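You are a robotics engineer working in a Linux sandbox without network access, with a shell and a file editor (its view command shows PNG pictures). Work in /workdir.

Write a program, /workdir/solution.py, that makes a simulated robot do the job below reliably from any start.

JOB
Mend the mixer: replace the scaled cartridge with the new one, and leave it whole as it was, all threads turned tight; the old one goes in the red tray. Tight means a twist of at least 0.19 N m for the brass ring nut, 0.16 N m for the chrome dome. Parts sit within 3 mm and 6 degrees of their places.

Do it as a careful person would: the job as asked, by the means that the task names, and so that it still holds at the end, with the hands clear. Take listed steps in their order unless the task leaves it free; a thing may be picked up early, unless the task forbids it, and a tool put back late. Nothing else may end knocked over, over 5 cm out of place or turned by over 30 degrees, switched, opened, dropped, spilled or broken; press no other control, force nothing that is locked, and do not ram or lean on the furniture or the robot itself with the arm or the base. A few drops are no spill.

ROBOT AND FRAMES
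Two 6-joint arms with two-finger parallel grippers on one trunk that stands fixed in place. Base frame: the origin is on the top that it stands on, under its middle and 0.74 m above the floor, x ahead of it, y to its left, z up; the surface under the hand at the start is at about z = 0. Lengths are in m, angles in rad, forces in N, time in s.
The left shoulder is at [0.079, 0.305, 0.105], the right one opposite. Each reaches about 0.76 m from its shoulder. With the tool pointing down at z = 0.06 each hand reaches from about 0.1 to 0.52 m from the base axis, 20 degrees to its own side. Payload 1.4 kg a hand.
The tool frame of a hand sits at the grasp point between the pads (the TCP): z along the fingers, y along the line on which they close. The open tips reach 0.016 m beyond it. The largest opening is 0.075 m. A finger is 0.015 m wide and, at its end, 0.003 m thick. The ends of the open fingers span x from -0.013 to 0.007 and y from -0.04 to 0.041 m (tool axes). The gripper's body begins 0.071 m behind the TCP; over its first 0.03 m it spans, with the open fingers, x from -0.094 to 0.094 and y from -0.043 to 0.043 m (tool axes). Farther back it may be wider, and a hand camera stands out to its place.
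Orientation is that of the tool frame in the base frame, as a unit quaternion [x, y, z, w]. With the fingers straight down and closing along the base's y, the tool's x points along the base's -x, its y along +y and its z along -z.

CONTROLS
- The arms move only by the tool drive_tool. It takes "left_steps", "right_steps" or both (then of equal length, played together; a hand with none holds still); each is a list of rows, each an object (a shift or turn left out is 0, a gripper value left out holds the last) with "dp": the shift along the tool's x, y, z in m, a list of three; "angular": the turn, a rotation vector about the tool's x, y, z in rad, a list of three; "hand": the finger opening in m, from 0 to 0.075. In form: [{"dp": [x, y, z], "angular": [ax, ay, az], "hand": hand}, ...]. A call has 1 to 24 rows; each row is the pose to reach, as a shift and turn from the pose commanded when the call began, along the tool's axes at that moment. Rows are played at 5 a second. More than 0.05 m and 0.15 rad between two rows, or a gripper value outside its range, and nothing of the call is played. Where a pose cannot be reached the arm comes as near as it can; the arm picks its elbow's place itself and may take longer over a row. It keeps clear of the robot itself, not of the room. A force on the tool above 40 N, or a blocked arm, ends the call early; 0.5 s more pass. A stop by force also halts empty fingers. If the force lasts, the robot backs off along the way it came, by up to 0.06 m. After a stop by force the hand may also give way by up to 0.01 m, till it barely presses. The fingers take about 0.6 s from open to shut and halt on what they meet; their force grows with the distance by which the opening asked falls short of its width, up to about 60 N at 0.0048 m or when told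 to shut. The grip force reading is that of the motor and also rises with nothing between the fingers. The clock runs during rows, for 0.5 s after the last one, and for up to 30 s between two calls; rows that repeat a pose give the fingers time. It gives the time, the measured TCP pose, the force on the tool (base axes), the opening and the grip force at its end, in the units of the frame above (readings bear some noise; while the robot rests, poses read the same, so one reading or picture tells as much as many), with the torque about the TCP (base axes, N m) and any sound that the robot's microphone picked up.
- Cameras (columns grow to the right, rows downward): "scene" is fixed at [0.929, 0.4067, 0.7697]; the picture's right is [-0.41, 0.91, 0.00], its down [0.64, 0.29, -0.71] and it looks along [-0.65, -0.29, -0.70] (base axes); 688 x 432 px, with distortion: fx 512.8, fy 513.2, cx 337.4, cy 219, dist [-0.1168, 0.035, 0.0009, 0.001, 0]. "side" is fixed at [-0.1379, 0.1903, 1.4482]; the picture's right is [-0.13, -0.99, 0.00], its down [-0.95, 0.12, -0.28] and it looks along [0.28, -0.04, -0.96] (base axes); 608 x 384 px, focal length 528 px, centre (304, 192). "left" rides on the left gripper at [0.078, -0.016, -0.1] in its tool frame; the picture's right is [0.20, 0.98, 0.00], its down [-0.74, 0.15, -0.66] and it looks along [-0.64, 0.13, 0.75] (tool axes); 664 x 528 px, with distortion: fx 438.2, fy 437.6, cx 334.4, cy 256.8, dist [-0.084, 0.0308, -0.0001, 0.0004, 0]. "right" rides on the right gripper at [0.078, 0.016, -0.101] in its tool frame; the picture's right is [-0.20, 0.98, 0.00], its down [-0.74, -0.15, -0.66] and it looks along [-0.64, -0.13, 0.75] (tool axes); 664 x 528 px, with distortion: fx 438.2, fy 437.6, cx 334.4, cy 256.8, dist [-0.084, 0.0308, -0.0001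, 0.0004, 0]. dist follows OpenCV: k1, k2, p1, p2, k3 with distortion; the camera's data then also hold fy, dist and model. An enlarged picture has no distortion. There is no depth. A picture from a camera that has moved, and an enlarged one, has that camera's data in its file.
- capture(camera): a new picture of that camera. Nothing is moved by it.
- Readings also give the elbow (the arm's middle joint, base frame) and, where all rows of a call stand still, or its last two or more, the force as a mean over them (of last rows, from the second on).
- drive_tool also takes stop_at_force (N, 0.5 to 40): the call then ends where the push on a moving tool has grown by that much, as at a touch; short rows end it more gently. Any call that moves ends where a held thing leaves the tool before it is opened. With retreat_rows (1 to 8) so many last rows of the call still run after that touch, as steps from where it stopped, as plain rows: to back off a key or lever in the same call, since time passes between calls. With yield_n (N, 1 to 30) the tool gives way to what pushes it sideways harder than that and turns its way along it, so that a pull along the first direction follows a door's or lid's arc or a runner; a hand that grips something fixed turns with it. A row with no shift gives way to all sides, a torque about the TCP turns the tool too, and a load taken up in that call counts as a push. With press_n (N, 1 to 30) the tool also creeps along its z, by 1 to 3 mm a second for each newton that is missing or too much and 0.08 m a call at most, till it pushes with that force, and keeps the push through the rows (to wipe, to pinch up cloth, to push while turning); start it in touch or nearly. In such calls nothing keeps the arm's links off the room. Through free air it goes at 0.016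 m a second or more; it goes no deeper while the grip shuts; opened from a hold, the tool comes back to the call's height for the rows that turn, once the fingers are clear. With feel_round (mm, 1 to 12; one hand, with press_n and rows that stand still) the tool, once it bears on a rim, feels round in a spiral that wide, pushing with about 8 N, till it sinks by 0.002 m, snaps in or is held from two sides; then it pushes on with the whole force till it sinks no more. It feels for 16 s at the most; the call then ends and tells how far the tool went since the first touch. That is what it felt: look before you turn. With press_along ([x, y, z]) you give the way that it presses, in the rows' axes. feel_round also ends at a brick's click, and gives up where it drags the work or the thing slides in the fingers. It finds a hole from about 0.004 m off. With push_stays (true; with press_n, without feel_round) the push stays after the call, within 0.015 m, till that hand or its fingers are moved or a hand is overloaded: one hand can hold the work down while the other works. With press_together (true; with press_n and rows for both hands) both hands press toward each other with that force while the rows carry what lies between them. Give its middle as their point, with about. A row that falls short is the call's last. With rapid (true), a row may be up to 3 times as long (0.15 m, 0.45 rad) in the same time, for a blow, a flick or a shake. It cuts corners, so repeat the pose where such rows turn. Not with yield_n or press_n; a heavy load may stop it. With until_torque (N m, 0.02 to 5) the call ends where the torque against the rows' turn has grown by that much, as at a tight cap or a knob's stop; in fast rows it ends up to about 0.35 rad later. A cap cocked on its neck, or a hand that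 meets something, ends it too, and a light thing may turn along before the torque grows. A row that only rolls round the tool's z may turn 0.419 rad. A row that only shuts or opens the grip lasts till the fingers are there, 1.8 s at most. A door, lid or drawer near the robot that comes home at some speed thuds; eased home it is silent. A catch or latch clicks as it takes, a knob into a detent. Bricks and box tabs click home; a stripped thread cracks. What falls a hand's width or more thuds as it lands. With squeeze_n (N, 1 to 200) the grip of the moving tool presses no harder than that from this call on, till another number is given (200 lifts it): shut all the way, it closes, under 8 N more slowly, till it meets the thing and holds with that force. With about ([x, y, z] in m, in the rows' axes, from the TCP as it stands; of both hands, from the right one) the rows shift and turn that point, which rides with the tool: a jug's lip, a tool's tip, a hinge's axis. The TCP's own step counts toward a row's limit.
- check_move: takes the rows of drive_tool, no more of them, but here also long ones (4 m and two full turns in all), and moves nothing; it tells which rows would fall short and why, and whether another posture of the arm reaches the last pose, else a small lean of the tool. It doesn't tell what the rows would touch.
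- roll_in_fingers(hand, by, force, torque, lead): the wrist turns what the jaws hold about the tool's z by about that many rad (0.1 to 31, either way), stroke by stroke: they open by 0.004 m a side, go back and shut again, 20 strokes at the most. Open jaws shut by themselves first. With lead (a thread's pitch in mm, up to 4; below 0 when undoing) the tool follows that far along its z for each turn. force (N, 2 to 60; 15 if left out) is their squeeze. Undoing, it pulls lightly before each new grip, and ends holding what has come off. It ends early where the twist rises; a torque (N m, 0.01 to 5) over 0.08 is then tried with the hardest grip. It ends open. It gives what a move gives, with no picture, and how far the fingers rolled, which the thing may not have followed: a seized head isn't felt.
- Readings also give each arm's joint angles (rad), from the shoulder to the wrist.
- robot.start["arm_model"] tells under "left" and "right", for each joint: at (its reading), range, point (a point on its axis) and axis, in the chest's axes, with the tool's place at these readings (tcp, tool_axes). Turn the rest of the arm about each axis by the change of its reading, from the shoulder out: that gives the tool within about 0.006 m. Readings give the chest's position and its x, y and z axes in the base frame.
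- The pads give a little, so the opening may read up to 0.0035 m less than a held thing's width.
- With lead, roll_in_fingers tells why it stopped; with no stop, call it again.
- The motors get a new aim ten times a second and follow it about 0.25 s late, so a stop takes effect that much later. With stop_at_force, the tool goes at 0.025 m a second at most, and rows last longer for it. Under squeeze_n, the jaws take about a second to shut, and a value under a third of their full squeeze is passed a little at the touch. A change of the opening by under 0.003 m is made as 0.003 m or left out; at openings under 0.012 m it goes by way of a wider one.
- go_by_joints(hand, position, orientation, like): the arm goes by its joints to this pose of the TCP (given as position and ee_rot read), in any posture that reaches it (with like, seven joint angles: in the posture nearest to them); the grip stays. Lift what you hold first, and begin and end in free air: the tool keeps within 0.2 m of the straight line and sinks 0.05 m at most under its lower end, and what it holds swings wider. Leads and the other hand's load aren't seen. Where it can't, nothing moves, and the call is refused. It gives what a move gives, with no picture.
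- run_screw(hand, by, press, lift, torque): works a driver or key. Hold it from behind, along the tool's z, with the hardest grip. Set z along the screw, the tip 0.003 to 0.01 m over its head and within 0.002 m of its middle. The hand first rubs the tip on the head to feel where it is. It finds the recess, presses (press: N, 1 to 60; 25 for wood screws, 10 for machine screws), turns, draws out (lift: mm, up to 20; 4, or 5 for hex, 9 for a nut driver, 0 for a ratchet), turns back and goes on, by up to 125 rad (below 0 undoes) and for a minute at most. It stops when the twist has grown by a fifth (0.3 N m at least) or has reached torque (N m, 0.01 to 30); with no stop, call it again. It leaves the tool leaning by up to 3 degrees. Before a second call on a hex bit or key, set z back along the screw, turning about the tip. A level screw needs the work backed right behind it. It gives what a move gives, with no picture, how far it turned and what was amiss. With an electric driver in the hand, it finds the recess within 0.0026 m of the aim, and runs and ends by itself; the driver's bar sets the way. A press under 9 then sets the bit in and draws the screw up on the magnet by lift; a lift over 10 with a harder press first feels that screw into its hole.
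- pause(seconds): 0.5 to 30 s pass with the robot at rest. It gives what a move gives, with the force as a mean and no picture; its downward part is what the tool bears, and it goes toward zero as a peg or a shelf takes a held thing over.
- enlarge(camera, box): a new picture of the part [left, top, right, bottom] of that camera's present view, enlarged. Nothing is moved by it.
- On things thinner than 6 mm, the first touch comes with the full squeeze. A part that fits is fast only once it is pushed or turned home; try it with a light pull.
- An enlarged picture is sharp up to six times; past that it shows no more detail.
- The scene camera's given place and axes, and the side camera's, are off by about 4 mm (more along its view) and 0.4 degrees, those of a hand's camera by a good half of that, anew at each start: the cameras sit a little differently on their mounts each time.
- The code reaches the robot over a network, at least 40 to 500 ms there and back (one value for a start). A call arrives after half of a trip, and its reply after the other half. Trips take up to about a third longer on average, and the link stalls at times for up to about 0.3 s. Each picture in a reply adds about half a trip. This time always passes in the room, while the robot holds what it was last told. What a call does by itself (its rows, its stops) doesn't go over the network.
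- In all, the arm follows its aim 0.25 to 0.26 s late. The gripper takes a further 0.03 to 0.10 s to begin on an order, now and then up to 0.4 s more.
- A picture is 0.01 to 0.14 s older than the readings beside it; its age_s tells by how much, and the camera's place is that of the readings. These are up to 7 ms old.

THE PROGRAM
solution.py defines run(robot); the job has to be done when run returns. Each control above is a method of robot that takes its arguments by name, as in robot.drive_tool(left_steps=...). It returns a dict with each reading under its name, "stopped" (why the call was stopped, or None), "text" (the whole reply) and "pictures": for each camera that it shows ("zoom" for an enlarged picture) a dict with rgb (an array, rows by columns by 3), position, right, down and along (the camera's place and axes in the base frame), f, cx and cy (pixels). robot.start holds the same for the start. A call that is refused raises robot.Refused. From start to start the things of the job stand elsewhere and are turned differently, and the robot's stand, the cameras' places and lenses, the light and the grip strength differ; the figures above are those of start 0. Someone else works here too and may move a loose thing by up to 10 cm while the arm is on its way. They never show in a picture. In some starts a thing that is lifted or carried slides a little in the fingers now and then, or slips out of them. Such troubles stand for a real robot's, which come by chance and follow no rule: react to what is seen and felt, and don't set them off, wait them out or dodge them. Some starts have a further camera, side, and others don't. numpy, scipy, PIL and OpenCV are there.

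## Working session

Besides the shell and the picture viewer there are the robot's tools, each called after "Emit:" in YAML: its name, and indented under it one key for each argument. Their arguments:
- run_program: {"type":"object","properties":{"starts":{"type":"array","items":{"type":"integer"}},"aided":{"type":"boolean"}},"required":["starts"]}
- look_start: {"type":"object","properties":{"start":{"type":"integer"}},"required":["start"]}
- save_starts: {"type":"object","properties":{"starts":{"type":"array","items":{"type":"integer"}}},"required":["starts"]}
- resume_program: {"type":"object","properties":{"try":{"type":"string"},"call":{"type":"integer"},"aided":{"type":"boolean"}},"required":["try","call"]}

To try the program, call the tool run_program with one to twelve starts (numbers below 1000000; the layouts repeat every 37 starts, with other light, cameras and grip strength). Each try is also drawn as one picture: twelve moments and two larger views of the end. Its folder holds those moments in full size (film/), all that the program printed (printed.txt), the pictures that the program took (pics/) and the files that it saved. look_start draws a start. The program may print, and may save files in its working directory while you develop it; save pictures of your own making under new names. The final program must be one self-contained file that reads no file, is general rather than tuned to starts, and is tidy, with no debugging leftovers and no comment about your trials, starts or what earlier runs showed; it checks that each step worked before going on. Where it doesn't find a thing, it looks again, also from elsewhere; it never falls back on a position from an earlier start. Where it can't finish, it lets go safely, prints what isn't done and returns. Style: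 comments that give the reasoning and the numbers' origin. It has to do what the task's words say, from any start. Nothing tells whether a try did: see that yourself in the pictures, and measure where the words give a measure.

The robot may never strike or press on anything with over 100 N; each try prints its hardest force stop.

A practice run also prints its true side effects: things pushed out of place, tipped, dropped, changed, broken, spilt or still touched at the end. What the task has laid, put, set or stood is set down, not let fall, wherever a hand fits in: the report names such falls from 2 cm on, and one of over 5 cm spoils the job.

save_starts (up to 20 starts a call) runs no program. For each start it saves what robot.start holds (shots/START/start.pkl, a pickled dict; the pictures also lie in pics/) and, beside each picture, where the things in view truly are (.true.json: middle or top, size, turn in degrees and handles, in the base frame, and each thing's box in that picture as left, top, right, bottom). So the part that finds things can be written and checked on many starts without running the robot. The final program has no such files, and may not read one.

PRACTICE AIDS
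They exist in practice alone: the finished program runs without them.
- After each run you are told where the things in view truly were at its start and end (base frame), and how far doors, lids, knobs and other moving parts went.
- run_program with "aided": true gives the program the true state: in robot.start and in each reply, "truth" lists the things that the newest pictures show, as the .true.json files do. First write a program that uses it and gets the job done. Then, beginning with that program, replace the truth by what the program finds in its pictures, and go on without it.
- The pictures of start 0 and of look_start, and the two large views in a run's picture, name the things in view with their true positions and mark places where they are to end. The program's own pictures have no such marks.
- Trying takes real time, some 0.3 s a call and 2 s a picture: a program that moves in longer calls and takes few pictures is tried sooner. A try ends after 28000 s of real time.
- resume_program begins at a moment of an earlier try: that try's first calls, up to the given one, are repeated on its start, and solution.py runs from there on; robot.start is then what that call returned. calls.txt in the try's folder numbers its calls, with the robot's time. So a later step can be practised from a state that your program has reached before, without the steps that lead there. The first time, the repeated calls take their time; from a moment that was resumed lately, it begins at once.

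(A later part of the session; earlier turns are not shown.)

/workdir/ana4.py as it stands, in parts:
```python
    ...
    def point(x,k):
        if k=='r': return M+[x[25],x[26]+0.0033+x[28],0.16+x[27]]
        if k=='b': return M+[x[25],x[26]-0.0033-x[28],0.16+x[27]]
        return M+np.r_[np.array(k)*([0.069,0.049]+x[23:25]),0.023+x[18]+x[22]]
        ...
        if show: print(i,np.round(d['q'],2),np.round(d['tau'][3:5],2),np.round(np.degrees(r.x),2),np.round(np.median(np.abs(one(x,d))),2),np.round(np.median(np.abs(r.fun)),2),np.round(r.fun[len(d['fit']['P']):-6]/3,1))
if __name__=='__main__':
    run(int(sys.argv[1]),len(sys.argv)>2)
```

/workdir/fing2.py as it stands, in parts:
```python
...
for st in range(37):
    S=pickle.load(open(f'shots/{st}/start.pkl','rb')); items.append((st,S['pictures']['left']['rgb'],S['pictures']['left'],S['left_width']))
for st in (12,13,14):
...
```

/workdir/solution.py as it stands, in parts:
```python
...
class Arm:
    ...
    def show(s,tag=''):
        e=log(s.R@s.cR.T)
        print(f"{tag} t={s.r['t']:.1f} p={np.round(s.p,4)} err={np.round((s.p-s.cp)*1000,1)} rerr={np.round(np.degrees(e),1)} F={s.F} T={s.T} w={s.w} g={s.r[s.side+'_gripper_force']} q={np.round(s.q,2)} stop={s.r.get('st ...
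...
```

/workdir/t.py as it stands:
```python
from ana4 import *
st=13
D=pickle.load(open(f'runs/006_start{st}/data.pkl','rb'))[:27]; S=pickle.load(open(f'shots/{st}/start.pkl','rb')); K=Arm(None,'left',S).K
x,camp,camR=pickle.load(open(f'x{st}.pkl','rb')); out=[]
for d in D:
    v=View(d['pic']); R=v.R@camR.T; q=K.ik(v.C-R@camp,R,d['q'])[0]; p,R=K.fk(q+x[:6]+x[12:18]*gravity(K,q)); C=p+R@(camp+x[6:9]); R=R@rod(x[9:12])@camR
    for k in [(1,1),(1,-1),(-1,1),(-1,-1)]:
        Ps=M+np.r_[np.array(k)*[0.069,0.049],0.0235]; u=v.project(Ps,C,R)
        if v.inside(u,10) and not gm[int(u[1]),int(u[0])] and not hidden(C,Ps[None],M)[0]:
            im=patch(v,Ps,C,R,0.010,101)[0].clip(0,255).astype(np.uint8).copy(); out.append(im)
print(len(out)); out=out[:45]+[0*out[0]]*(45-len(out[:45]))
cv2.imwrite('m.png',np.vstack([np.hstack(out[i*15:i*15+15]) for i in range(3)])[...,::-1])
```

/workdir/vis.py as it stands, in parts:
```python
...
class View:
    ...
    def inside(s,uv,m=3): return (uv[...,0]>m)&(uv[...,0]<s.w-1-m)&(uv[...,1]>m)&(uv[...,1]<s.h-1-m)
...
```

```bash
mkdir -p /workdir/src /workdir/old; cd /workdir; mv ana*.py e[0-9]*.py fing*.py kin.py lib0.py t.py cal1*.pkl old/ 2>/dev/null; cat > src/p1_base.py <<'E'
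"""Mend the mixer: swap its scaled cartridge for the new one and put it together again.

The left hand does all the work, guided by its own camera.  The joint readings are some
degrees off, so the arm is first calibrated against the board and the mixer's base plate.
After that each part is measured in a picture right before it is gripped, and once more in
the fingers before it is fitted.  Lengths are in m, angles in rad, unless said otherwise.
"""
import math

import cv2
import numpy as np
from scipy.spatial import ConvexHull
from scipy.spatial.transform import Rotation

MM = 1e-3
UP = np.array([0.0, 0.0, 1.0])


class GiveUp(Exception):
    """The job cannot go on."""


# ---------------------------------------------------------------------------- geometry

def unit(v):
    v = np.asarray(v, float)
    return v / (np.linalg.norm(v, axis=-1, keepdims=True) + 1e-12)


def wrap(angle, period=2 * math.pi):
    return (angle + period / 2) % period - period / 2


def turn(vector):
    """Rotation matrix of a rotation vector."""
    return cv2.Rodrigues(np.asarray(vector, float))[0]


def rotvec(matrix):
    return Rotation.from_matrix(matrix).as_rotvec()


def heading(yaw):
    return np.array([math.cos(yaw), math.sin(yaw), 0.0])


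def gap(a, b):
    """Distance between two points, seen from above."""
    return math.hypot(a[0] - b[0], a[1] - b[1])


class Pose:
    """A rigid placement: position p and rotation matrix R."""

    def __init__(self, p=(0, 0, 0), R=None):
        self.p = np.array(p, float)
        self.R = np.eye(3) if R is None else np.array(R, float)

    def __matmul__(self, other):
        return Pose(self.p + self.R @ other.p, self.R @ other.R)

    def __call__(self, points):
        return np.asarray(points, float) @ self.R.T + self.p

    def inv(self):
        return Pose(-self.R.T @ self.p, self.R.T)

    def shifted(self, by):
        return Pose(self.p + by, self.R)

    def raised(self, by):
        return self.shifted(by * UP)

    def turned(self, vector, about=None):
        """Turned by a rotation vector about a point (its own origin if none is given)."""
        about = self.p if about is None else about
        R = turn(vector)
        return Pose(about + R @ (self.p - about), R @ self.R)

    def toward(self, other, share):
        return Pose(self.p + share * (other.p - self.p),
                    turn(share * rotvec(other.R @ self.R.T)) @ self.R)

    def offset(self, other):
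        """Distance and angle to another pose."""
        return np.linalg.norm(other.p - self.p), np.linalg.norm(rotvec(other.R @ self.R.T))

    @property
    def yaw(self):
        return math.atan2(self.R[1, 0], self.R[0, 0])

    @property
    def tilt(self):
        return math.acos(np.clip(self.R[2, 2], -1, 1))


def standing(p, yaw=0.0):
    return Pose(p, turn(yaw * UP))


def pointing_down(p, yaw, lean=0.0):
    """Tool pose with the fingers down, leaning toward `yaw`, the way its camera then looks."""
    return Pose(p, turn(yaw * UP) @ turn([0, -lean, 0]) @ np.diag([-1.0, 1.0, -1.0]))


def box(x, y, z):
    """Corners of the box with these ranges."""
    return np.array([(a, b, c) for a in x for b in y for c in z], float)


class Solid:
    """Convex hull of some points, for tests of what hides or touches what."""

    def __init__(self, points):
        self.points = np.array(points, float)
        planes = np.unique(np.round(ConvexHull(self.points).equations, 6), axis=0)
        self.normals, self.levels = planes[:, :3], planes[:, 3]

    def distance(self, points):
        """A lower bound of each point's distance; negative inside."""
        return (points @ self.normals.T + self.levels).max(1)

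    def hides(self, eye, points, grown=0.0):
        """Which lines of sight pass through the solid, grown by that much all round."""
        outside = self.normals @ eye + self.levels - grown
        rate = (points - eye) @ self.normals.T
        with np.errstate(divide='ignore', invalid='ignore'):
            crossing = -outside / rate
        enter = np.where(rate < 0, crossing, 0.0).max(1)
        leave = np.where(rate >= 0, crossing, 1.0).min(1)
        return np.maximum(enter, 0.0) < np.minimum(leave, 1.0)


# ---------------------------------------------------------------------------- the arm

TIP = 16.5 * MM     # how far the finger tips reach past the TCP
OPEN = 0.075

# One finger, in mm and tool axes, y counted outward from its pad.  Traced in the hand
# camera's pictures: the outer front edge, and the pad's tip and slanting back edge.
FINGER_OUTER = np.array([(6.4, 3.4, 13.1), (6.8, 7.7, -12.8), (6.9, 23.2, -50.2)]) * MM
FINGER_INNER = np.array([(6.2, 0.0, 13.8), (-7.1, 0.0, 13.9), (-50.0, 2.2, -36.5)]) * MM


def hand_solids(width):
    """Fingers, their brackets, the gripper's body and the camera, in the tool frame."""
    waist = [(7, 0, -13), (7, 7.7, -13), (-30, 0, -13), (-30, 7.7, -13)]
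    end = waist + box((-7, 6.5), (0, 3.4), (14,)).tolist()
    root = waist + box((-62, 7), (1, 23), (-50,)).tolist()
    bracket = box((-92, 8), (0, 24), (-75, -48))
    solids = [Solid((np.array(piece) * MM + [0, width / 2, 0]) * [1, side, 1])
              for side in (-1, 1) for piece in (end, root, bracket)]
    solids.append(Solid(box((-94, 22), (-62, 62), (-160, -70)) * MM))
    solids.append(Solid(box((20, 105), (-43, 12), (-135, -76)) * MM))
    return solids


class Kinematics:
    """Forward and inverse kinematics of the six moving joints, from the robot's arm model."""

    def __init__(self, start, side):
        model = start['arm_model'][side]
        chest = Pose(start['chest position'], np.array(start['chest axes']).T)
        self.moving = [i for i, (low, high) in enumerate(model['range']) if high > low]
        self.home = np.array(model['at'])[self.moving]
        self.limits = np.array(model['range'])[self.moving]
        self.points = chest(np.array(model['point'])[self.moving])
        self.axes = unit(np.array(model['axis'])[self.moving] @ chest.R.T)
        self.tool = chest @ Pose(model['tcp'], turn(rotvec(np.array(model['tool_axes']).T)))

    def forward(self, q):
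        """Tool pose, and a point and the direction of each joint's axis."""
        R, shift = np.eye(3), np.zeros(3)
        points, axes = np.empty((6, 3)), np.empty((6, 3))
        for i in range(6):
            points[i], axes[i] = R @ self.points[i] + shift, R @ self.axes[i]
            R = R @ turn(self.axes[i] * (q[i] - self.home[i]))
            shift = points[i] - R @ self.points[i]
        return Pose(shift, R) @ self.tool, points, axes

    def inverse(self, goal, seed):
        """Joint angles near the seed that give this pose, limits aside; None if there are none."""
        q = np.array(seed, float)
        for _ in range(30):
            pose, points, axes = self.forward(q)
            error = np.r_[goal.p - pose.p, rotvec(goal.R @ pose.R.T)]
            if np.abs(error).max() < 1e-5:
                return q
            jacobian = np.r_[np.cross(axes, pose.p - points).T, axes.T]
            step = np.linalg.solve(jacobian.T @ jacobian + 1e-6 * np.eye(6), jacobian.T @ error)
            q += step * min(1.0, 0.5 / np.abs(step).max())
        return None

    def room(self, q):
        """How far each joint is from its nearer limit."""
        return np.minimum(q - self.limits[:, 0], self.limits[:, 1] - q)

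    def weight(self, q):
        """Gravity torque on each joint.  Rough link masses (kg) do: the sag per N m is fitted."""
        pose, at, axes = self.forward(q)
        centres = np.array([(at[1] + at[2]) / 2, (at[2] + at[3]) / 2, (at[3] + at[4]) / 2,
                            at[5], pose([-0.045, 0, -0.09])])
        loads = np.outer([1.4, 1.0, 0.5, 0.4, 0.8], -9.81 * UP)
        moments = np.cross(centres[None] - at[:, None], loads[None])
        return (np.einsum('jk,jlk->jl', axes, moments) * np.triu(np.ones((6, 5)), -1)).sum(1)


class Arm:
    """One arm, moved in true poses: each is turned into readings through the error model.

    The model (`errors`) holds each joint's offset and sag per N m, a shift and turn of the
    hand on the wrist, and the height and tilt of the arm's foot.
    """
    OFFSET, SAG, HAND_SHIFT, HAND_TURN, FOOT = (
        slice(0, 6), slice(6, 12), slice(12, 15), slice(15, 18), slice(18, 21))
    PITCH = 3           # the wrist joint that limits how high the hand can point straight down
    ROW = 0.04, 0.13    # longest row used, a little under the 0.05 m and 0.15 rad allowed

    def __init__(self, robot, side):
        self.robot, self.side = robot, side
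        self.kin = Kinematics(robot.start, side)
        self.errors = np.zeros(21)
        self.mount = self.kin.tool.inv() @ camera_pose(robot.start['pictures'][side])
        self.heard = ''
        self.take(robot.start)
        self.aim = self.read        # the pose that the next rows count from

    def take(self, reply):
        side = self.side
        self.read = Pose(reply[side + '_position'],
                         Rotation.from_quat(reply[side + '_ee_rot']).as_matrix())
        angles = np.array(reply[side + '_joint angles'])[self.kin.moving]
        q = self.kin.inverse(self.read, angles)
        self.q = angles if q is None else q
        self.width = reply[side + '_width']
        self.force = np.array(reply.get(side + '_mean force', reply[side + '_ft_force']))
        self.torque = np.array(reply[side + '_wrist_torque'])
        self.stopped = reply.get('stopped')
        self.heard += str(reply.get('heard') or '')

    def frames(self):
        """The foot's and the hand's share of the error model, as poses."""
        height, roll, pitch = self.errors[self.FOOT]
        return (Pose(height * UP, turn([roll, pitch, 0])),
                Pose(self.errors[self.HAND_SHIFT], turn(self.errors[self.HAND_TURN])))

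    def bend(self, q):
        return self.errors[self.OFFSET] + self.errors[self.SAG] * self.kin.weight(q)

    def pose_at(self, q):
        foot, hand = self.frames()
        return foot @ self.kin.forward(q + self.bend(q))[0] @ hand

    @property
    def pose(self):
        """Where the tool truly is."""
        return self.pose_at(self.q)

    @property
    def goal(self):
        """Where the tool is told to be; it differs from `pose` while the hand presses."""
        return self.pose_at(self.kin.inverse(self.aim, self.q))

    def joints_for(self, pose, seed=None):
        """Readings at which the tool truly has this pose, limits aside."""
        foot, hand = self.frames()
        bent = self.kin.inverse(foot.inv() @ pose @ hand.inv(),
                                self.kin.home if seed is None else seed)
        return None if bent is None else bent - self.bend(bent - self.errors[self.OFFSET])

    def reaches(self, pose, spare=0.02):
        q = self.joints_for(pose)
        return q is not None and self.kin.room(q).min() > spare

    def bearing(self, point):
        """Direction from the shoulder to a point."""
        away = point - self.kin.points[0]
        return math.atan2(away[1], away[0])

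    def leaned(self, pose):
        """The pose, leaned outward about the TCP just as far as the wrist needs."""
        across = np.cross(heading(self.bearing(pose.p)), UP)
        q = None
        for _ in range(8):
            q = self.joints_for(pose, q)
            short = 0.0 if q is None else 0.03 - self.kin.room(q)[self.PITCH]
            if short < 0.002:
                break
            pose = pose.turned(across * short)
        return pose

    def play(self, joints, hand=None, **options):
        """Drive through these readings, one row each; False if the robot stopped on the way."""
        if any(q is None or self.kin.room(q).min() < -0.005 for q in joints):
            raise GiveUp('a move is out of reach')
        poses = [self.kin.forward(q)[0] for q in joints]
        for first in range(0, len(poses), 24):
            rows = []
            for pose in poses[first:first + 24]:
                step = self.aim.inv() @ pose
                rows.append({'dp': step.p.tolist(), 'angular': rotvec(step.R).tolist()})
                if hand is not None:
                    rows[-1]['hand'] = float(hand)
            self.take(self.robot.drive_tool(**{self.side + '_steps': rows}, **options))
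            self.aim = self.read if self.stopped else pose
            if self.stopped:
                return False
        return True

    def follow(self, path, pace=ROW, rest=1, **options):
        """Drive along path(0..1), a curve of true poses, in rows no longer than `pace`."""
        probes = [path(share) for share in np.linspace(0, 1, 9)]
        longest = np.max([a.offset(b) for a, b in zip(probes, probes[1:])], axis=0)
        count = max(1, math.ceil(8 * (longest / pace).max() - 0.01))
        joints = [self.q]
        for i in range(count):
            joints.append(self.joints_for(path((i + 1) / count), joints[-1]))
        return self.play(joints[1:] + joints[-1:] * rest, **options)

    def push(self, goal, step=2 * MM, rest=2, **options):
        """A slow straight move that may end in contact; the soft joints then do the pressing."""
        start = self.goal
        return self.follow(lambda share: start.toward(goal, share), (step, 0.03), rest, **options)

    def arrived(self, unhindered):
        """After a move through free air, count on from the measured pose, so errors don't add."""
        if not unhindered:
            raise GiveUp('the hand met something on its way')
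        self.aim = self.read

    def move(self, goal, step=0.03, **options):
        """A straight move through free air, leaning where the wrist needs it."""
        start, goal = self.goal, self.leaned(goal)
        self.arrived(self.follow(lambda share: self.leaned(start.toward(goal, share)),
                                 (step, 0.1), **options))

    def settle(self, goal, within=0.6 * MM):
        """Move to a pose and make up for the joints' friction, which leaves the tool short."""
        goal = self.leaned(goal)
        for _ in range(4):
            self.move(goal, step=0.01)
            distance, angle = self.pose.offset(goal)
            if distance < within and angle < 0.012:
                break

    def swing(self, q):
        """Go to a posture by the joints, the fingers lifted so as not to dip on the way."""
        start = self.kin.inverse(self.aim, self.q)
        floor = min(self.pose.p[2], self.pose_at(q).p[2], 0.23) - 2 * MM
        for lift in np.arange(0, 1, 0.1):
            def path(share):
                bow = np.eye(6)[self.PITCH] * lift * math.sin(math.pi * share)
                return self.pose_at(start + share * (q - start) - bow)
            if all(path(share).p[2] > floor for share in np.linspace(0, 1, 13)):
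                break
        self.arrived(self.follow(path, (0.035, 0.12), rest=2))

    def fingers(self, width, squeeze=200):
        """Open or shut the fingers where the hand is; returns the opening reached."""
        rows = [{'hand': float(width)}] * 4
        self.take(self.robot.drive_tool(**{self.side + '_steps': rows}, squeeze_n=squeeze))
        if self.stopped:
            self.aim = self.read
        return self.width

    def look(self, at=None, radius=0.0):
        """A picture from the hand camera: all of it, or enlarged round a ball at that place."""
        if at is None:
            reply = self.robot.capture(camera=self.side)
            picture = reply['pictures'][self.side]
        else:
            reply = self.robot.enlarge(camera=self.side, box=self.window(at, radius))
            picture = reply['pictures']['zoom']
        self.take(reply)
        return View(picture, self)

    def window(self, at, radius):
        lens = self.robot.start['pictures'][self.side]
        size = np.array(lens['rgb'].shape[1::-1])
        x, y, depth = (self.pose @ self.mount).inv()(at)
        depth = max(depth, 0.05)
        half = np.clip(lens['f'] * radius / depth / size[1], 0.1, 0.5) * size
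        middle = np.array([lens['cx'], lens['cy']]) + lens['f'] * np.array([x, y]) / depth
        middle = np.clip(middle, half, size - half)
        return [int(round(v)) for v in np.r_[middle - half, middle + half]]


# ---------------------------------------------------------------------------- pictures

def camera_pose(picture):
    axes = np.array([picture['right'], picture['down'], picture['along']]).T
    return Pose(picture['position'], turn(rotvec(axes)))


class View:
    """A picture from the hand camera, with the state of the arm that took it."""

    def __init__(self, picture, arm):
        self.rgb = np.asarray(picture['rgb'])
        self.image = cv2.GaussianBlur(self.rgb.astype(np.float32), (0, 0), 0.8)
        self.size = np.array(self.rgb.shape[1::-1])
        self.focal = np.array([picture['f'], picture.get('fy', picture['f'])], float)
        self.centre = np.array([picture['cx'], picture['cy']], float)
        self.distortion = np.array(picture.get('dist', np.zeros(5)), float)
        self.q, self.width = arm.q, arm.width
        self.tool, self.mount = arm.pose, arm.mount
        self.hand = hand_solids(arm.width)[:-1]

    @property
    def camera(self):
        return self.tool @ self.mount

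    def project(self, points):
        local = self.camera.inv()(points)
        flat = local[..., :2] / np.maximum(local[..., 2:], 1e-3)
        x, y = flat[..., 0], flat[..., 1]
        k1, k2, p1, p2 = self.distortion[:4]
        r2 = np.minimum(x * x + y * y, 2.0)
        radial = 1 + k1 * r2 + k2 * r2 * r2
        bent = np.stack([x * radial + 2 * p1 * x * y + p2 * (r2 + 2 * x * x),
                         y * radial + 2 * p2 * x * y + p1 * (r2 + 2 * y * y)], -1)
        return self.centre + self.focal * bent

    def rays(self, pixels):
        matrix = np.diag([*self.focal, 1.0])
        matrix[:2, 2] = self.centre
        flat = cv2.undistortPoints(np.asarray(pixels, float).reshape(-1, 1, 2), matrix,
                                   self.distortion).reshape(-1, 2)
        return np.c_[flat, np.ones(len(flat))] @ self.camera.R.T

    def on_level(self, pixels, z):
        rays, eye = self.rays(pixels), self.camera.p
        return eye + rays * ((z - eye[2]) / np.minimum(rays[:, 2], -0.05))[:, None]

    def sample(self, image, pixels):
        """Interpolated values of an image at any array of pixels."""
        flat = pixels.reshape(-1, 2).astype(np.float32)
        padded = np.r_[flat, np.zeros((512 - len(flat) % 512, 2), np.float32)]
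        values = cv2.remap(image, padded.reshape(-1, 512, 2), None, cv2.INTER_LINEAR,
                           borderMode=cv2.BORDER_REPLICATE)
        return values.reshape(-1, *image.shape[2:])[:len(flat)].reshape(
            pixels.shape[:-1] + image.shape[2:])

    def framed(self, pixels, margin=3):
        return ((pixels > margin) & (pixels < self.size - 1 - margin)).all(-1)

    def sees(self, points, margin=3, clear=1.5 * MM):
        """Which points are in the picture, and not behind the hand itself."""
        seen = self.framed(self.project(points), margin) & (self.camera.inv()(points)[:, 2] > 0.03)
        local = self.tool.inv()(points)
        for solid in self.hand:
            seen &= ~solid.hides(self.mount.p, local, clear)
        return seen

    def across(self, points, tangents):
        """Pixels of edge points, and the edges' unit normals in the picture."""
        pixels = self.project(points)
        along = unit(self.project(points + 0.2 * MM * tangents) - pixels)
        return pixels, np.stack([along[..., 1], -along[..., 0]], -1)

    def slopes(self, points, normals):
        """How far each pixel moves along its normal, per m that its point moves."""
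        moved = self.project(points[:, None] + 0.1 * MM * np.eye(3))
        return np.einsum('nik,nk->ni', moved - self.project(points)[:, None], normals) / (0.1 * MM)

    def profiles(self, image, pixels, normals, reach, breadth=2):
        """The image's rise per pixel across each edge, at steps of half a pixel."""
        steps = np.arange(-reach - 1, reach + 1.01, 0.5)
        along = np.stack([-normals[:, 1], normals[:, 0]], -1)
        grid = (pixels[:, None, None] + steps[:, None, None] * normals[:, None, None]
                + np.arange(-breadth, breadth + 1)[:, None] * along[:, None, None])
        values = self.sample(image, grid).mean(2)
        return steps[1:-1], values[:, 2:] - values[:, :-2]


def best_peaks(steps, rises, merit):
    """For each profile the peak of highest merit: its place, to a part of a pixel, and height."""
    peaks = (rises[:, 1:-1] >= rises[:, 2:]) & (rises[:, 1:-1] >= rises[:, :-2])
    index = np.argmax(peaks * merit[:, 1:-1], 1) + 1
    rows = np.arange(len(index))
    before, top, after = (rises[rows, index + i] for i in (-1, 0, 1))
    between = 0.25 * np.clip((before - after) / np.minimum(before - 2 * top + after, -1e-6), -1, 1)
    return steps[index] + between, top * peaks[rows, index - 1]
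E
cat > src/look.py <<'E'
def viewpoint(arm, eye, target, yaw):
    """Joint readings that put the camera at `eye` with the target above the fingers in its
    picture, the hand turned as near to `yaw` as the joints allow; None if they don't."""
    sight = arm.mount.R @ unit([0, -0.25, 1])
    wanted = unit(target - eye)
    start = pointing_down(eye, yaw).R
    axis = np.cross(start @ sight, wanted)
    start = turn(unit(axis) * math.acos(np.clip(start @ sight @ wanted, -1, 1))) @ start
    for spin in sorted(np.arange(-2.0, 2.01, 0.2), key=abs):
        R = turn(spin * wanted) @ start
        q = arm.joints_for(Pose(eye - R @ arm.mount.p, R))
        if q is not None and arm.kin.room(q).min() > 0.03:
            return q
    return None
E
cat > t1.py <<'E'
import pickle,types
exec(open('src/p1_base.py').read()+open('src/look.py').read())
np.set_printoptions(precision=2,suppress=True,linewidth=200)
for st,M in ((12,np.array([.335,.195,0.05])),(0,np.array([.382,.247,0.05]))):
    S=pickle.load(open(f'shots/{st}/start.pkl','rb')); arm=Arm(types.SimpleNamespace(start=S),'left')
    b=arm.bearing(M)
    for az,d,h,yaw in [(1.6,.10,.36,-1.6),(2.2,.16,.30,-1.3),(1.2,.17,.33,-1.9),(2.8,.15,.36,-.8),(3.14,.2,.36,0),(-2.7,.15,.36,.8),(-2.2,.16,.30,1.2),(-1.6,.08,.36,1.6),(-1.2,.16,.32,1.9),(0,.0,.40,1.8)]:
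        eye=M*[1,1,0]+d*heading(b+az)+h*UP; q=viewpoint(arm,eye,M,b+yaw)
        print(az,d,h,yaw,q,None if q is None else arm.pose_at(q).p)
sh=arm.kin.points[0]*[1,1,0]
for a in (-1.0,-0.4,0.3):
  for yaw in (-1.6,1.6):
    q=viewpoint(arm,sh+0.2*heading(a-0.3*yaw)+0.48*UP,sh+0.3*heading(a),a+yaw); print(a,yaw,q,None if q is None else arm.pose_at(q).p)
E
python3 t1.py
```

```text
1.6 0.1 0.36 -1.6 None None
2.2 0.16 0.3 -1.3 [ 0.32 -0.2   1.69  1.46  1.55 -1.48] [0.31 0.26 0.21]
1.2 0.17 0.33 -1.9 None None
2.8 0.15 0.36 -0.8 [ 1.05 -0.61  1.99  1.47  2.17 -1.47] [0.25 0.24 0.25]
3.14 0.2 0.36 0 None None
-2.7 0.15 0.36 0.8 [-0.12 -0.45  1.81  1.48  1.1   1.03] [0.24 0.21 0.25]
-2.2 0.16 0.3 1.2 [ 0.42 -0.19  1.67  1.43  1.58  1.14] [0.27 0.16 0.21]
-1.6 0.08 0.36 1.6 [ 0.21 -0.19  1.6   1.48  1.39  1.82] [0.31 0.17 0.24]
-1.2 0.16 0.32 1.9 None None
0 0.0 0.4 1.8 None None
1.6 0.1 0.36 -1.6 None None
2.2 0.16 0.3 -1.3 [ 0.12 -0.09  1.59  1.45  1.55 -1.48] [0.34 0.31 0.21]
1.2 0.17 0.33 -1.9 None None
2.8 0.15 0.36 -0.8 [ 0.64 -0.3   1.73  1.49  2.05 -1.25] [0.29 0.27 0.25]
3.14 0.2 0.36 0 None None
-2.7 0.15 0.36 0.8 [-0.19 -0.23  1.63  1.48  1.17  0.95] [0.29 0.25 0.25]
-2.2 0.16 0.3 1.2 [ 0.21 -0.06  1.57  1.42  1.58  1.14] [0.32 0.2  0.21]
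-1.6 0.08 0.36 1.6 [ 0.02 -0.08  1.51  1.46  1.4   1.83] [0.36 0.22 0.24]
-1.2 0.16 0.32 1.9 None None
0 0.0 0.4 1.8 None None
-1.0 -1.6 None None
-1.0 1.6 None None
-0.4 -1.6 None None
-0.4 1.6 None None
0.3 -1.6 None None
0.3 1.6 None None
```

```bash
cd /workdir; df -h . | tail -1; free -g | head -2; rm src/look.py; cat > src/p2_views.py <<'E'


# ---------------------------------------------------------------------------- where to look from

def postures(arm, toward, count, seed):
    """Random postures (as joint readings) with the hand over the table in a given direction."""
    rng = np.random.default_rng(seed)
    kin = arm.kin
    middle = np.array([kin.home[0] + arm.bearing(kin.tool.p) - toward, 0.0, 1.7, 1.25, math.pi / 2, 0.0])
    spread = np.array([0.7, 0.7, 0.6, 0.25, 0.7, 1.95])
    return [q for q in middle + spread * rng.uniform(-1, 1, (count, 6)) if kin.room(q).min() > 0.03]


def foresee(arm, joints, points, allowed, margin=25):
    """The postures whose tool pose is allowed, and which of the points each would show."""
    view = View(arm.robot.start['pictures'][arm.side], arm)
    kept, shown = [], []
    for q in joints:
        view.tool = arm.pose_at(q)
        if allowed(view.tool):
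            steep = unit(view.camera.p - points)[:, 2] > 0.55
            kept.append(q)
            shown.append(view.sees(points, margin, 3 * MM) & steep)
    return np.array(kept).reshape(-1, 6), np.array(shown).reshape(-1, len(points))


def covering(joints, shown, count):
    """A few postures that between them show as many of the points as they can."""
    worth, chosen = np.ones(shown.shape[1]), []
    for _ in range(min(count, len(joints))):
        best = np.argmax(shown @ worth)
        chosen.append(joints[best])
        worth[shown[best]] *= 0.2
    return chosen


def spread_out(joints, count):
    """Postures as unlike each other as possible; the roll counts less, for it varies most."""
    scaled = joints * [1, 1, 1, 2, 1, 0.4]
    apart, chosen = np.linalg.norm(scaled - scaled.mean(0), axis=1), []
    for _ in range(min(count, len(joints))):
        best = np.argmax(apart)
        distance = np.linalg.norm(scaled - scaled[best], axis=1)
        apart = np.minimum(apart, distance) if chosen else distance
        chosen.append(joints[best])
    return chosen


def tour(start, joints):
    """The postures in an order that makes for short moves."""
    left, order = list(joints), []
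    while left:
        start = left.pop(int(np.argmin([np.linalg.norm(q - start) for q in left])))
        order.append(start)
    return order
E
cat > dev_common.py <<'E'

import pickle, time
np.set_printoptions(precision=3, suppress=True, linewidth=200)
LOG = []
def log_view(arm, reply, picture, tag):
    pic = {k: v for k, v in picture.items() if k != 'rgb'}
    pic['png'] = cv2.imencode('.png', np.ascontiguousarray(picture['rgb']))[1].tobytes()
    LOG.append(dict(pic=pic, q=arm.q, width=arm.width, tag=tag, truth=reply.get('truth'), errors=arm.errors.copy(), mount=(arm.mount.p, arm.mount.R), force=arm.force, t=reply['t']))
def save_log(robot, **more):
    S = dict(robot.start); S['pictures'] = {k: v for k, v in S['pictures'].items() if k == 'left'}
    pickle.dump(dict(start=S, log=LOG, **more), open('log.pkl', 'wb'))
E
cat > c1.py <<'E'
def run(robot):
    arm = Arm(robot, 'left')
    t = [t for t in robot.start['truth'] if t['name'] == 'chrome dome']
    M = np.array([0.335, 0.195, 0]) if robot.start['left_position'][0] > 0.35 else np.array([0.382, 0.247, 0])
    mixer = standing(M, math.pi if M[0] < 0.35 else math.radians(161))
    errs = []
    def snap(tag):
        r = robot.capture(camera='left'); arm.take(r); log_view(arm, r, r['pictures']['left'], tag)
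    def go(q):
        arm.swing(q); want = arm.pose_at(q); errs.append(np.r_[(arm.pose.p - want.p) * 1e3, np.degrees(rotvec(arm.pose.R @ want.R.T))])
    try:
        arm.move(arm.pose.raised(0.015)); arm.move(Pose([*arm.pose.p[:2], 0.25], arm.pose.R))
        sh = arm.kin.points[0] * [1, 1, 0]
        grid = np.array([sh + r * heading(a) for r in np.arange(0.08, 0.45, 0.04) for a in np.arange(-1.3, 1.1, 0.03 / r)])
        J = sum((postures(arm, a, 1200, 1) for a in (-0.8, 0, 0.7)), [])
        J, S = foresee(arm, J, grid, lambda T: 0.25 < T.p[2] < 0.4 and 0.14 < gap(T.p, sh) < 0.28)
        ch = covering(J, S, 4); print(len(J), S.any(0).mean(), np.array(ch))
        for q in tour(arm.q, ch): go(q); snap('over')
        pts = mixer(np.r_[box((-0.08, 0.08), (-0.06, 0.06), (0.022,)), [[0, 0, 0.163]]])
        J, S = foresee(arm, postures(arm, arm.bearing(M), 9000, 2), pts, lambda T: 0.215 < T.p[2] < 0.3 and 0.14 < gap(T.p, sh) < gap(M, sh) + 0.03, 12)
        J = J[S.sum(1) >= 4]; print(len(J))
        for q in tour(arm.q, spread_out(J, 18)): go(q); snap('high')
        b = arm.bearing(M)
        for off, yaws in (((-0.05, -0.15), (1.2, 0.4, -1.2)), ((-0.09, 0.17), (-1.2, -0.3, 1.2))):
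            P = M + [*off, 0]
            arm.swing(arm.joints_for(arm.leaned(pointing_down(P + 0.21 * UP, yaws[0]))))
            for k, yaw in enumerate(yaws):
                arm.move(pointing_down(P + (0.15, 0.13, 0.15)[k] * UP, yaw), rest=2); snap('low')
            arm.move(pointing_down(P + 0.22 * UP, yaw))
        for yaw in (1.2, 0.3, -0.9, -1.8):
            arm.swing(arm.joints_for(arm.leaned(pointing_down(M + 0.205 * UP, yaw)))); snap('above')
    finally:
        errs = np.array(errs); print('track mean', errs.mean(0), 'sd', errs.std(0), 'max', abs(errs).max(0))
        save_log(robot)
E
cat src/p1_base.py src/p2_views.py dev_common.py c1.py > solution.py
```

```text
/dev/vda        252G  2.4G   79G   3% /
               total        used        free      shared  buff/cache   available
Mem:               3           0           3           0           0           3
```

Emit:
run_program:
  starts: [0,3]
  aided: true

```text
start 0: the program crashed; ended at 9 s after 4 calls; force stops 0; side effects: none; picture: runs/023_start0/film.png
truly, at the start (base frame, m): new cartridge middle [0.232, 0.484, 0.047], turned 71.0 degrees; chrome dome middle [0.382, 0.247, 0.126], turned 161.0 degrees; tap lever middle [0.348, 0.259, 0.152], turned 161.0 degrees; scrap top [0.36, 0.445, 0.014], turned -90.0 degrees; red tray middle [0.36, 0.445, 0.023], turned -90.0 degrees; basin mixer middle [0.365, 0.253, 0.064], turned 161.0 degrees; tap board middle [0.32, 0.22, 0.005], turned -90.0 degrees; basin mixer leaflet middle [0.581, -0.092, 0.133], turned -88.0 degrees; yellow t-shirt middle [0.49, 0.632, 0.022], its own corners (two of the hem, then the upper outer ends) [[0.513, 0.581, 0.003], [0.484, 0.636, 0.002], [0.552, 0.664, 0.001], [0.375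, 0.588, 0.002]], the middle of its top edge [0.455, 0.677, 0.002], 22% lying open; iron middle [0.741, -0.52, 0.196], turned -90.0 degrees
truly, at the end (base frame, m): new cartridge middle [0.232, 0.484, 0.047], turned 71.0 degrees; chrome dome middle [0.382, 0.247, 0.126], turned 161.0 degrees; tap lever middle [0.348, 0.259, 0.152], turned 161.0 degrees; scrap top [0.36, 0.445, 0.014], turned -90.0 degrees; basin mixer leaflet middle [0.581, -0.092, 0.133], turned -88.0 degrees; red tray middle [0.36, 0.445, 0.023], turned -90.0 degrees; basin mixer middle [0.365, 0.253, 0.064], turned 161.0 degrees; tap board middle [0.32, 0.22, 0.005], turned -90.0 degrees; iron middle [0.741, -0.52, 0.196], turned -90.0 degrees; yellow t-shirt middle [0.49, 0.632, 0.022], its own corners (two of the hem, then the upper outer ends) [[0.513, 0.581, 0.003], [0.484, 0.636, 0.002], [0.552, 0.664, 0.001], [0.375, 0.588, 0.002]], the middle of its top edge [0.455, 0.677, 0.002], 22% lying open
432 0.9953271028037384 [[-0.43  -0.678  1.71   1.489  1.282  1.805]
 [ 1.157 -0.678  1.699  1.5    1.442  1.744]
 [ 0.357 -0.678  1.699  1.5    1.442  1.744]
 [-0.884 -0.585  1.761  1.333  1.188  1.609]]
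track mean [-2.383  0.716  1.112  0.387  0.11   0.052] sd [0. 0. 0. 0. 0. 0.] max [2.383 0.716 1.112 0.387 0.11  0.052]
Traceback (most recent call last):
  File "solution.py", line 567, in run
    for q in tour(arm.q, ch): go(q); snap('over')
                                     ~~~~^^^^^^^^
  File "solution.py", line 557, in snap
    r = robot.capture(camera='left'); arm.take(r); log_view(arm, r, r['pictures']['left'], tag)
                                      ~~~~~~~~^^^
  File "solution.py", line 230, in take
    self.read = Pose(reply[side + '_position'],
                     ~~~~~^^^^^^^^^^^^^^^^^^^^
KeyError: 'left_position'

start 3: the program crashed; ended at 1 s after 1 calls; force stops 0; side effects: none; picture: runs/023_start3/film.png
truly, at the start (base frame, m): new cartridge middle [0.137, 0.23, 0.017], turned 85.0 degrees; chrome dome middle [0.335, 0.195, 0.126], turned -180.0 degrees; tap lever middle [0.299, 0.195, 0.152], turned -180.0 degrees; scrap top [0.36, 0.345, 0.014], turned -90.0 degrees; red tray middle [0.36, 0.345, 0.023], turned -90.0 degrees; basin mixer middle [0.317, 0.195, 0.064], turned -180.0 degrees; tap board middle [0.32, 0.12, 0.005], turned -90.0 degrees; basin mixer leaflet middle [0.593, -0.146, 0.133], turned -95.0 degrees; yellow t-shirt middle [0.49, 0.532, 0.022], its own corners (two of the hem, then the upper outer ends) [[0.513, 0.481, 0.003], [0.484, 0.536, 0.002], [0.552, 0.564, 0.001], [0.375, 0.488, 0.002]], the middle of its top edge [0.455, 0.577, 0.002], 22% lying open
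truly, at the end (base frame, m): new cartridge middle [0.137, 0.23, 0.017], turned 85.0 degrees; chrome dome middle [0.335, 0.195, 0.126], turned -180.0 degrees; tap lever middle [0.299, 0.195, 0.152], turned -180.0 degrees; scrap top [0.36, 0.345, 0.014], turned -90.0 degrees; red tray middle [0.36, 0.345, 0.023], turned -90.0 degrees; basin mixer middle [0.317, 0.195, 0.064], turned -180.0 degrees; tap board middle [0.32, 0.12, 0.005], turned -90.0 degrees; basin mixer leaflet middle [0.593, -0.146, 0.133], turned -95.0 degrees; yellow t-shirt middle [0.49, 0.532, 0.022], its own corners (two of the hem, then the upper outer ends) [[0.513, 0.481, 0.003], [0.484, 0.536, 0.002], [0.552, 0.564, 0.001], [0.375, 0.488, 0.002]], the middle of its top edge [0.455, 0.577, 0.002], 22% lying open
ing: invalid value encountered in scalar divide
  ret = ret.dtype.type(ret / rcount)
  ret = _var(a, axis=axis, dtype=dtype, out=out, ddof=ddof,
  arrmean = um.true_divide(arrmean, div, out=arrmean,
  ret = ret.dtype.type(ret / rcount)
Traceback (most recent call last):
  File "solution.py", line 561, in run
    arm.move(arm.pose.raised(0.015)); arm.move(Pose([*arm.pose.p[:2], 0.25], arm.pose.R))
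                                      ~~~~~~~~^^^^^^^^^^^^^^^^^^^^^^^^^^^^^^^^^^^^^^^^^^^
  File "solution.py", line 334, in move
    self.arrived(self.follow(lambda share: self.leaned(start.toward(goal, share)),
                 ~~~~~~~~~~~^^^^^^^^^^^^^^^^^^^^^^^^^^^^^^^^^^^^^^^^^^^^^^^^^^^^^^
  File "solution.py", line 318, in follow
    return self.play(joints[1:] + joints[-1:] * rest, **options)
           ~~~~~~~~~^^^^^^^^^^^^^^^^^^^^^^^^^^^^^^^^^^^^^^^^^^^^
  File "solution.py", line 295, in play
    raise GiveUp('a move is out of reach')
<run_path>.GiveUp: a move is out of reach

During handling of the above exception, another exception occurred:

Traceback (most recent call last):
  File "solution.py", line 582, in run
    errs = np.array(errs); print('track mean', errs.mean(0), 'sd', errs.std(0), 'max', abs(errs).max(0))
                                                                                       ~~~~~~~~~~~~~^^^
ValueError: zero-size array to reduction operation maximum which has no identity
```

```bash
cd /workdir; python3 - <<'E'
s=open('src/p1_base.py').read()
s=s.replace("""            reply = self.robot.capture(camera=self.side)
            picture = reply['pictures'][self.side]
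        else:
            reply = self.robot.enlarge(camera=self.side, box=self.window(at, radius))
            picture = reply['pictures']['zoom']
        self.take(reply)
        return View(picture, self)
""","""            picture = self.robot.capture(camera=self.side)['pictures'][self.side]
        else:
            reply = self.robot.enlarge(camera=self.side, box=self.window(at, radius))
            picture = reply['pictures']['zoom']
        # The arm may have crept on since its last reading; the picture's own pose tells.
        self.locate(camera_pose(picture) @ self.given_mount.inv(), self.q)
        return View(picture, self)
""")
s=s.replace("""        self.mount = self.kin.tool.inv() @ camera_pose(robot.start['pictures'][side])
""","""        self.given_mount = self.kin.tool.inv() @ camera_pose(robot.start['pictures'][side])
        self.mount = self.given_mount
""")
s=s.replace("""    def take(self, reply):
        side = self.side
        self.read = Pose(reply[side + '_position'],
                         Rotation.from_quat(reply[side + '_ee_rot']).as_matrix())
        angles = np.array(reply[side + '_joint angles'])[self.kin.moving]
        q = self.kin.inverse(self.read, angles)
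        self.q = angles if q is None else q
""","""    def locate(self, read, angles):
        q = self.kin.inverse(read, angles)
        self.read, self.q = read, angles if q is None else q

    def take(self, reply):
        side = self.side
        axes = Rotation.from_quat(reply[side + '_ee_rot']).as_matrix()
        self.locate(Pose(reply[side + '_position'], axes),
                    np.array(reply[side + '_joint angles'])[self.kin.moving])
""")
s=s.replace("""        for _ in range(8):
            q = self.joints_for(pose, q)
            short = 0.0 if q is None else 0.03 - self.kin.room(q)[self.PITCH]
            if short < 0.002:
                break
            pose = pose.turned(across * short)
""","""        for _ in range(12):
            q = self.joints_for(pose, q)
            short = 0.1 if q is None else 0.03 - self.kin.room(q)[self.PITCH]
            if short < 0.002:
                break
            pose = pose.turned(across * min(0.6 * short, 0.15))
""")
open('src/p1_base.py','w').write(s)
s=open('c1.py').read()
s=s.replace("arm.take(r); log_view","arm.locate(camera_pose(r['pictures']['left']) @ arm.given_mount.inv(), arm.q); log_view")
open('c1.py','w').write(s)
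s=open('dev_common.py').read()
s=s.replace("t=reply['t']","t=reply.get('t')")
open('dev_common.py','w').write(s)
E
cat > mock.py <<'E'
"""kinematic stand-in for the robot: checks row limits only"""
import pickle,sys,numpy as np
from scipy.spatial.transform import Rotation as Ro
class Mock:
    class Refused(Exception): pass
    def __init__(s,st,G):
        s.start=pickle.load(open(f'/workdir/shots/{st}/start.pkl','rb')); s.start['truth']=[]; s.G=G
        s.kin=G['Kinematics'](s.start,'left'); s.q=s.kin.home.copy(); s.T=s.kin.tool; s.w=0.075; s.n=0; s.rows=0
        s.mount=s.T.inv()@G['camera_pose'](s.start['pictures']['left'])
    def reply(s):
        q7=np.zeros(7); q7[s.kin.moving]=s.q
        return {'t':0,'stopped':None,'left_position':s.T.p,'left_ee_rot':Ro.from_matrix(s.T.R).as_quat(),'left_joint angles':q7,'left_width':s.w,'left_ft_force':[0,0,0],'left_wrist_torque':[0,0,0],'text':''}
    def drive_tool(s,left_steps,**kw):
        G=s.G; prev=G['Pose'](); k=3 if kw.get('rapid') else 1; s.n+=1; s.rows+=len(left_steps)
        for r in left_steps:
            P=G['Pose'](r.get('dp',[0,0,0]),G['turn'](r.get('angular',[0,0,0]))); d,a=prev.offset(P)
            assert d<=0.05*k and a<=0.15*k,(d,a); prev=P; s.w=r.get('hand',s.w)
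            s.q=s.kin.inverse(s.T@P,s.q)
        s.T=s.T@prev; return s.reply()
    def capture(s,camera):
        C=s.T@s.mount; p=dict(s.start['pictures']['left'],position=C.p,right=C.R[:,0],down=C.R[:,1],along=C.R[:,2]); return {'pictures':{'left':p}}
if __name__=='__main__':
    import os; src=open('/workdir/solution.py').read(); os.chdir('/tmp')
    for st in sys.argv[1:]:
        G={}; exec(compile(src,'solution.py','exec'),G); m=Mock(int(st),G); G['run'](m); print('calls',m.n,'rows',m.rows)
E
cat src/p1_base.py src/p2_views.py dev_common.py c1.py > solution.py; time python3 mock.py 0 3
```

```text
432 0.9953271028037384 [[-0.43  -0.678  1.71   1.489  1.282  1.805]
 [ 1.157 -0.678  1.699  1.5    1.442  1.744]
 [ 0.357 -0.678  1.699  1.5    1.442  1.744]
 [-0.884 -0.585  1.761  1.333  1.188  1.609]]
120
track mean [-0.002 -0.    -0.001 -0.    -0.    -0.   ] sd [0.003 0.003 0.003 0.    0.    0.   ] max [0.013 0.008 0.013 0.001 0.001 0.   ]
calls 40 rows 402
432 0.9953271028037384 [[ 0.219 -0.678  1.71   1.489  1.282  1.805]
 [-0.481 -0.678  1.71   1.489  1.282  1.805]
 [ 1.106 -0.678  1.699  1.5    1.442  1.744]
 [-0.394 -0.678  1.699  1.5    1.442  1.744]]
84
track mean [-0.002 -0.    -0.001 -0.    -0.     0.   ] sd [0.004 0.002 0.002 0.    0.    0.   ] max [0.012 0.004 0.006 0.001 0.001 0.   ]
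calls 39 rows 349
real	0m10.673s
user	0m10.513s
sys	0m0.108s
```

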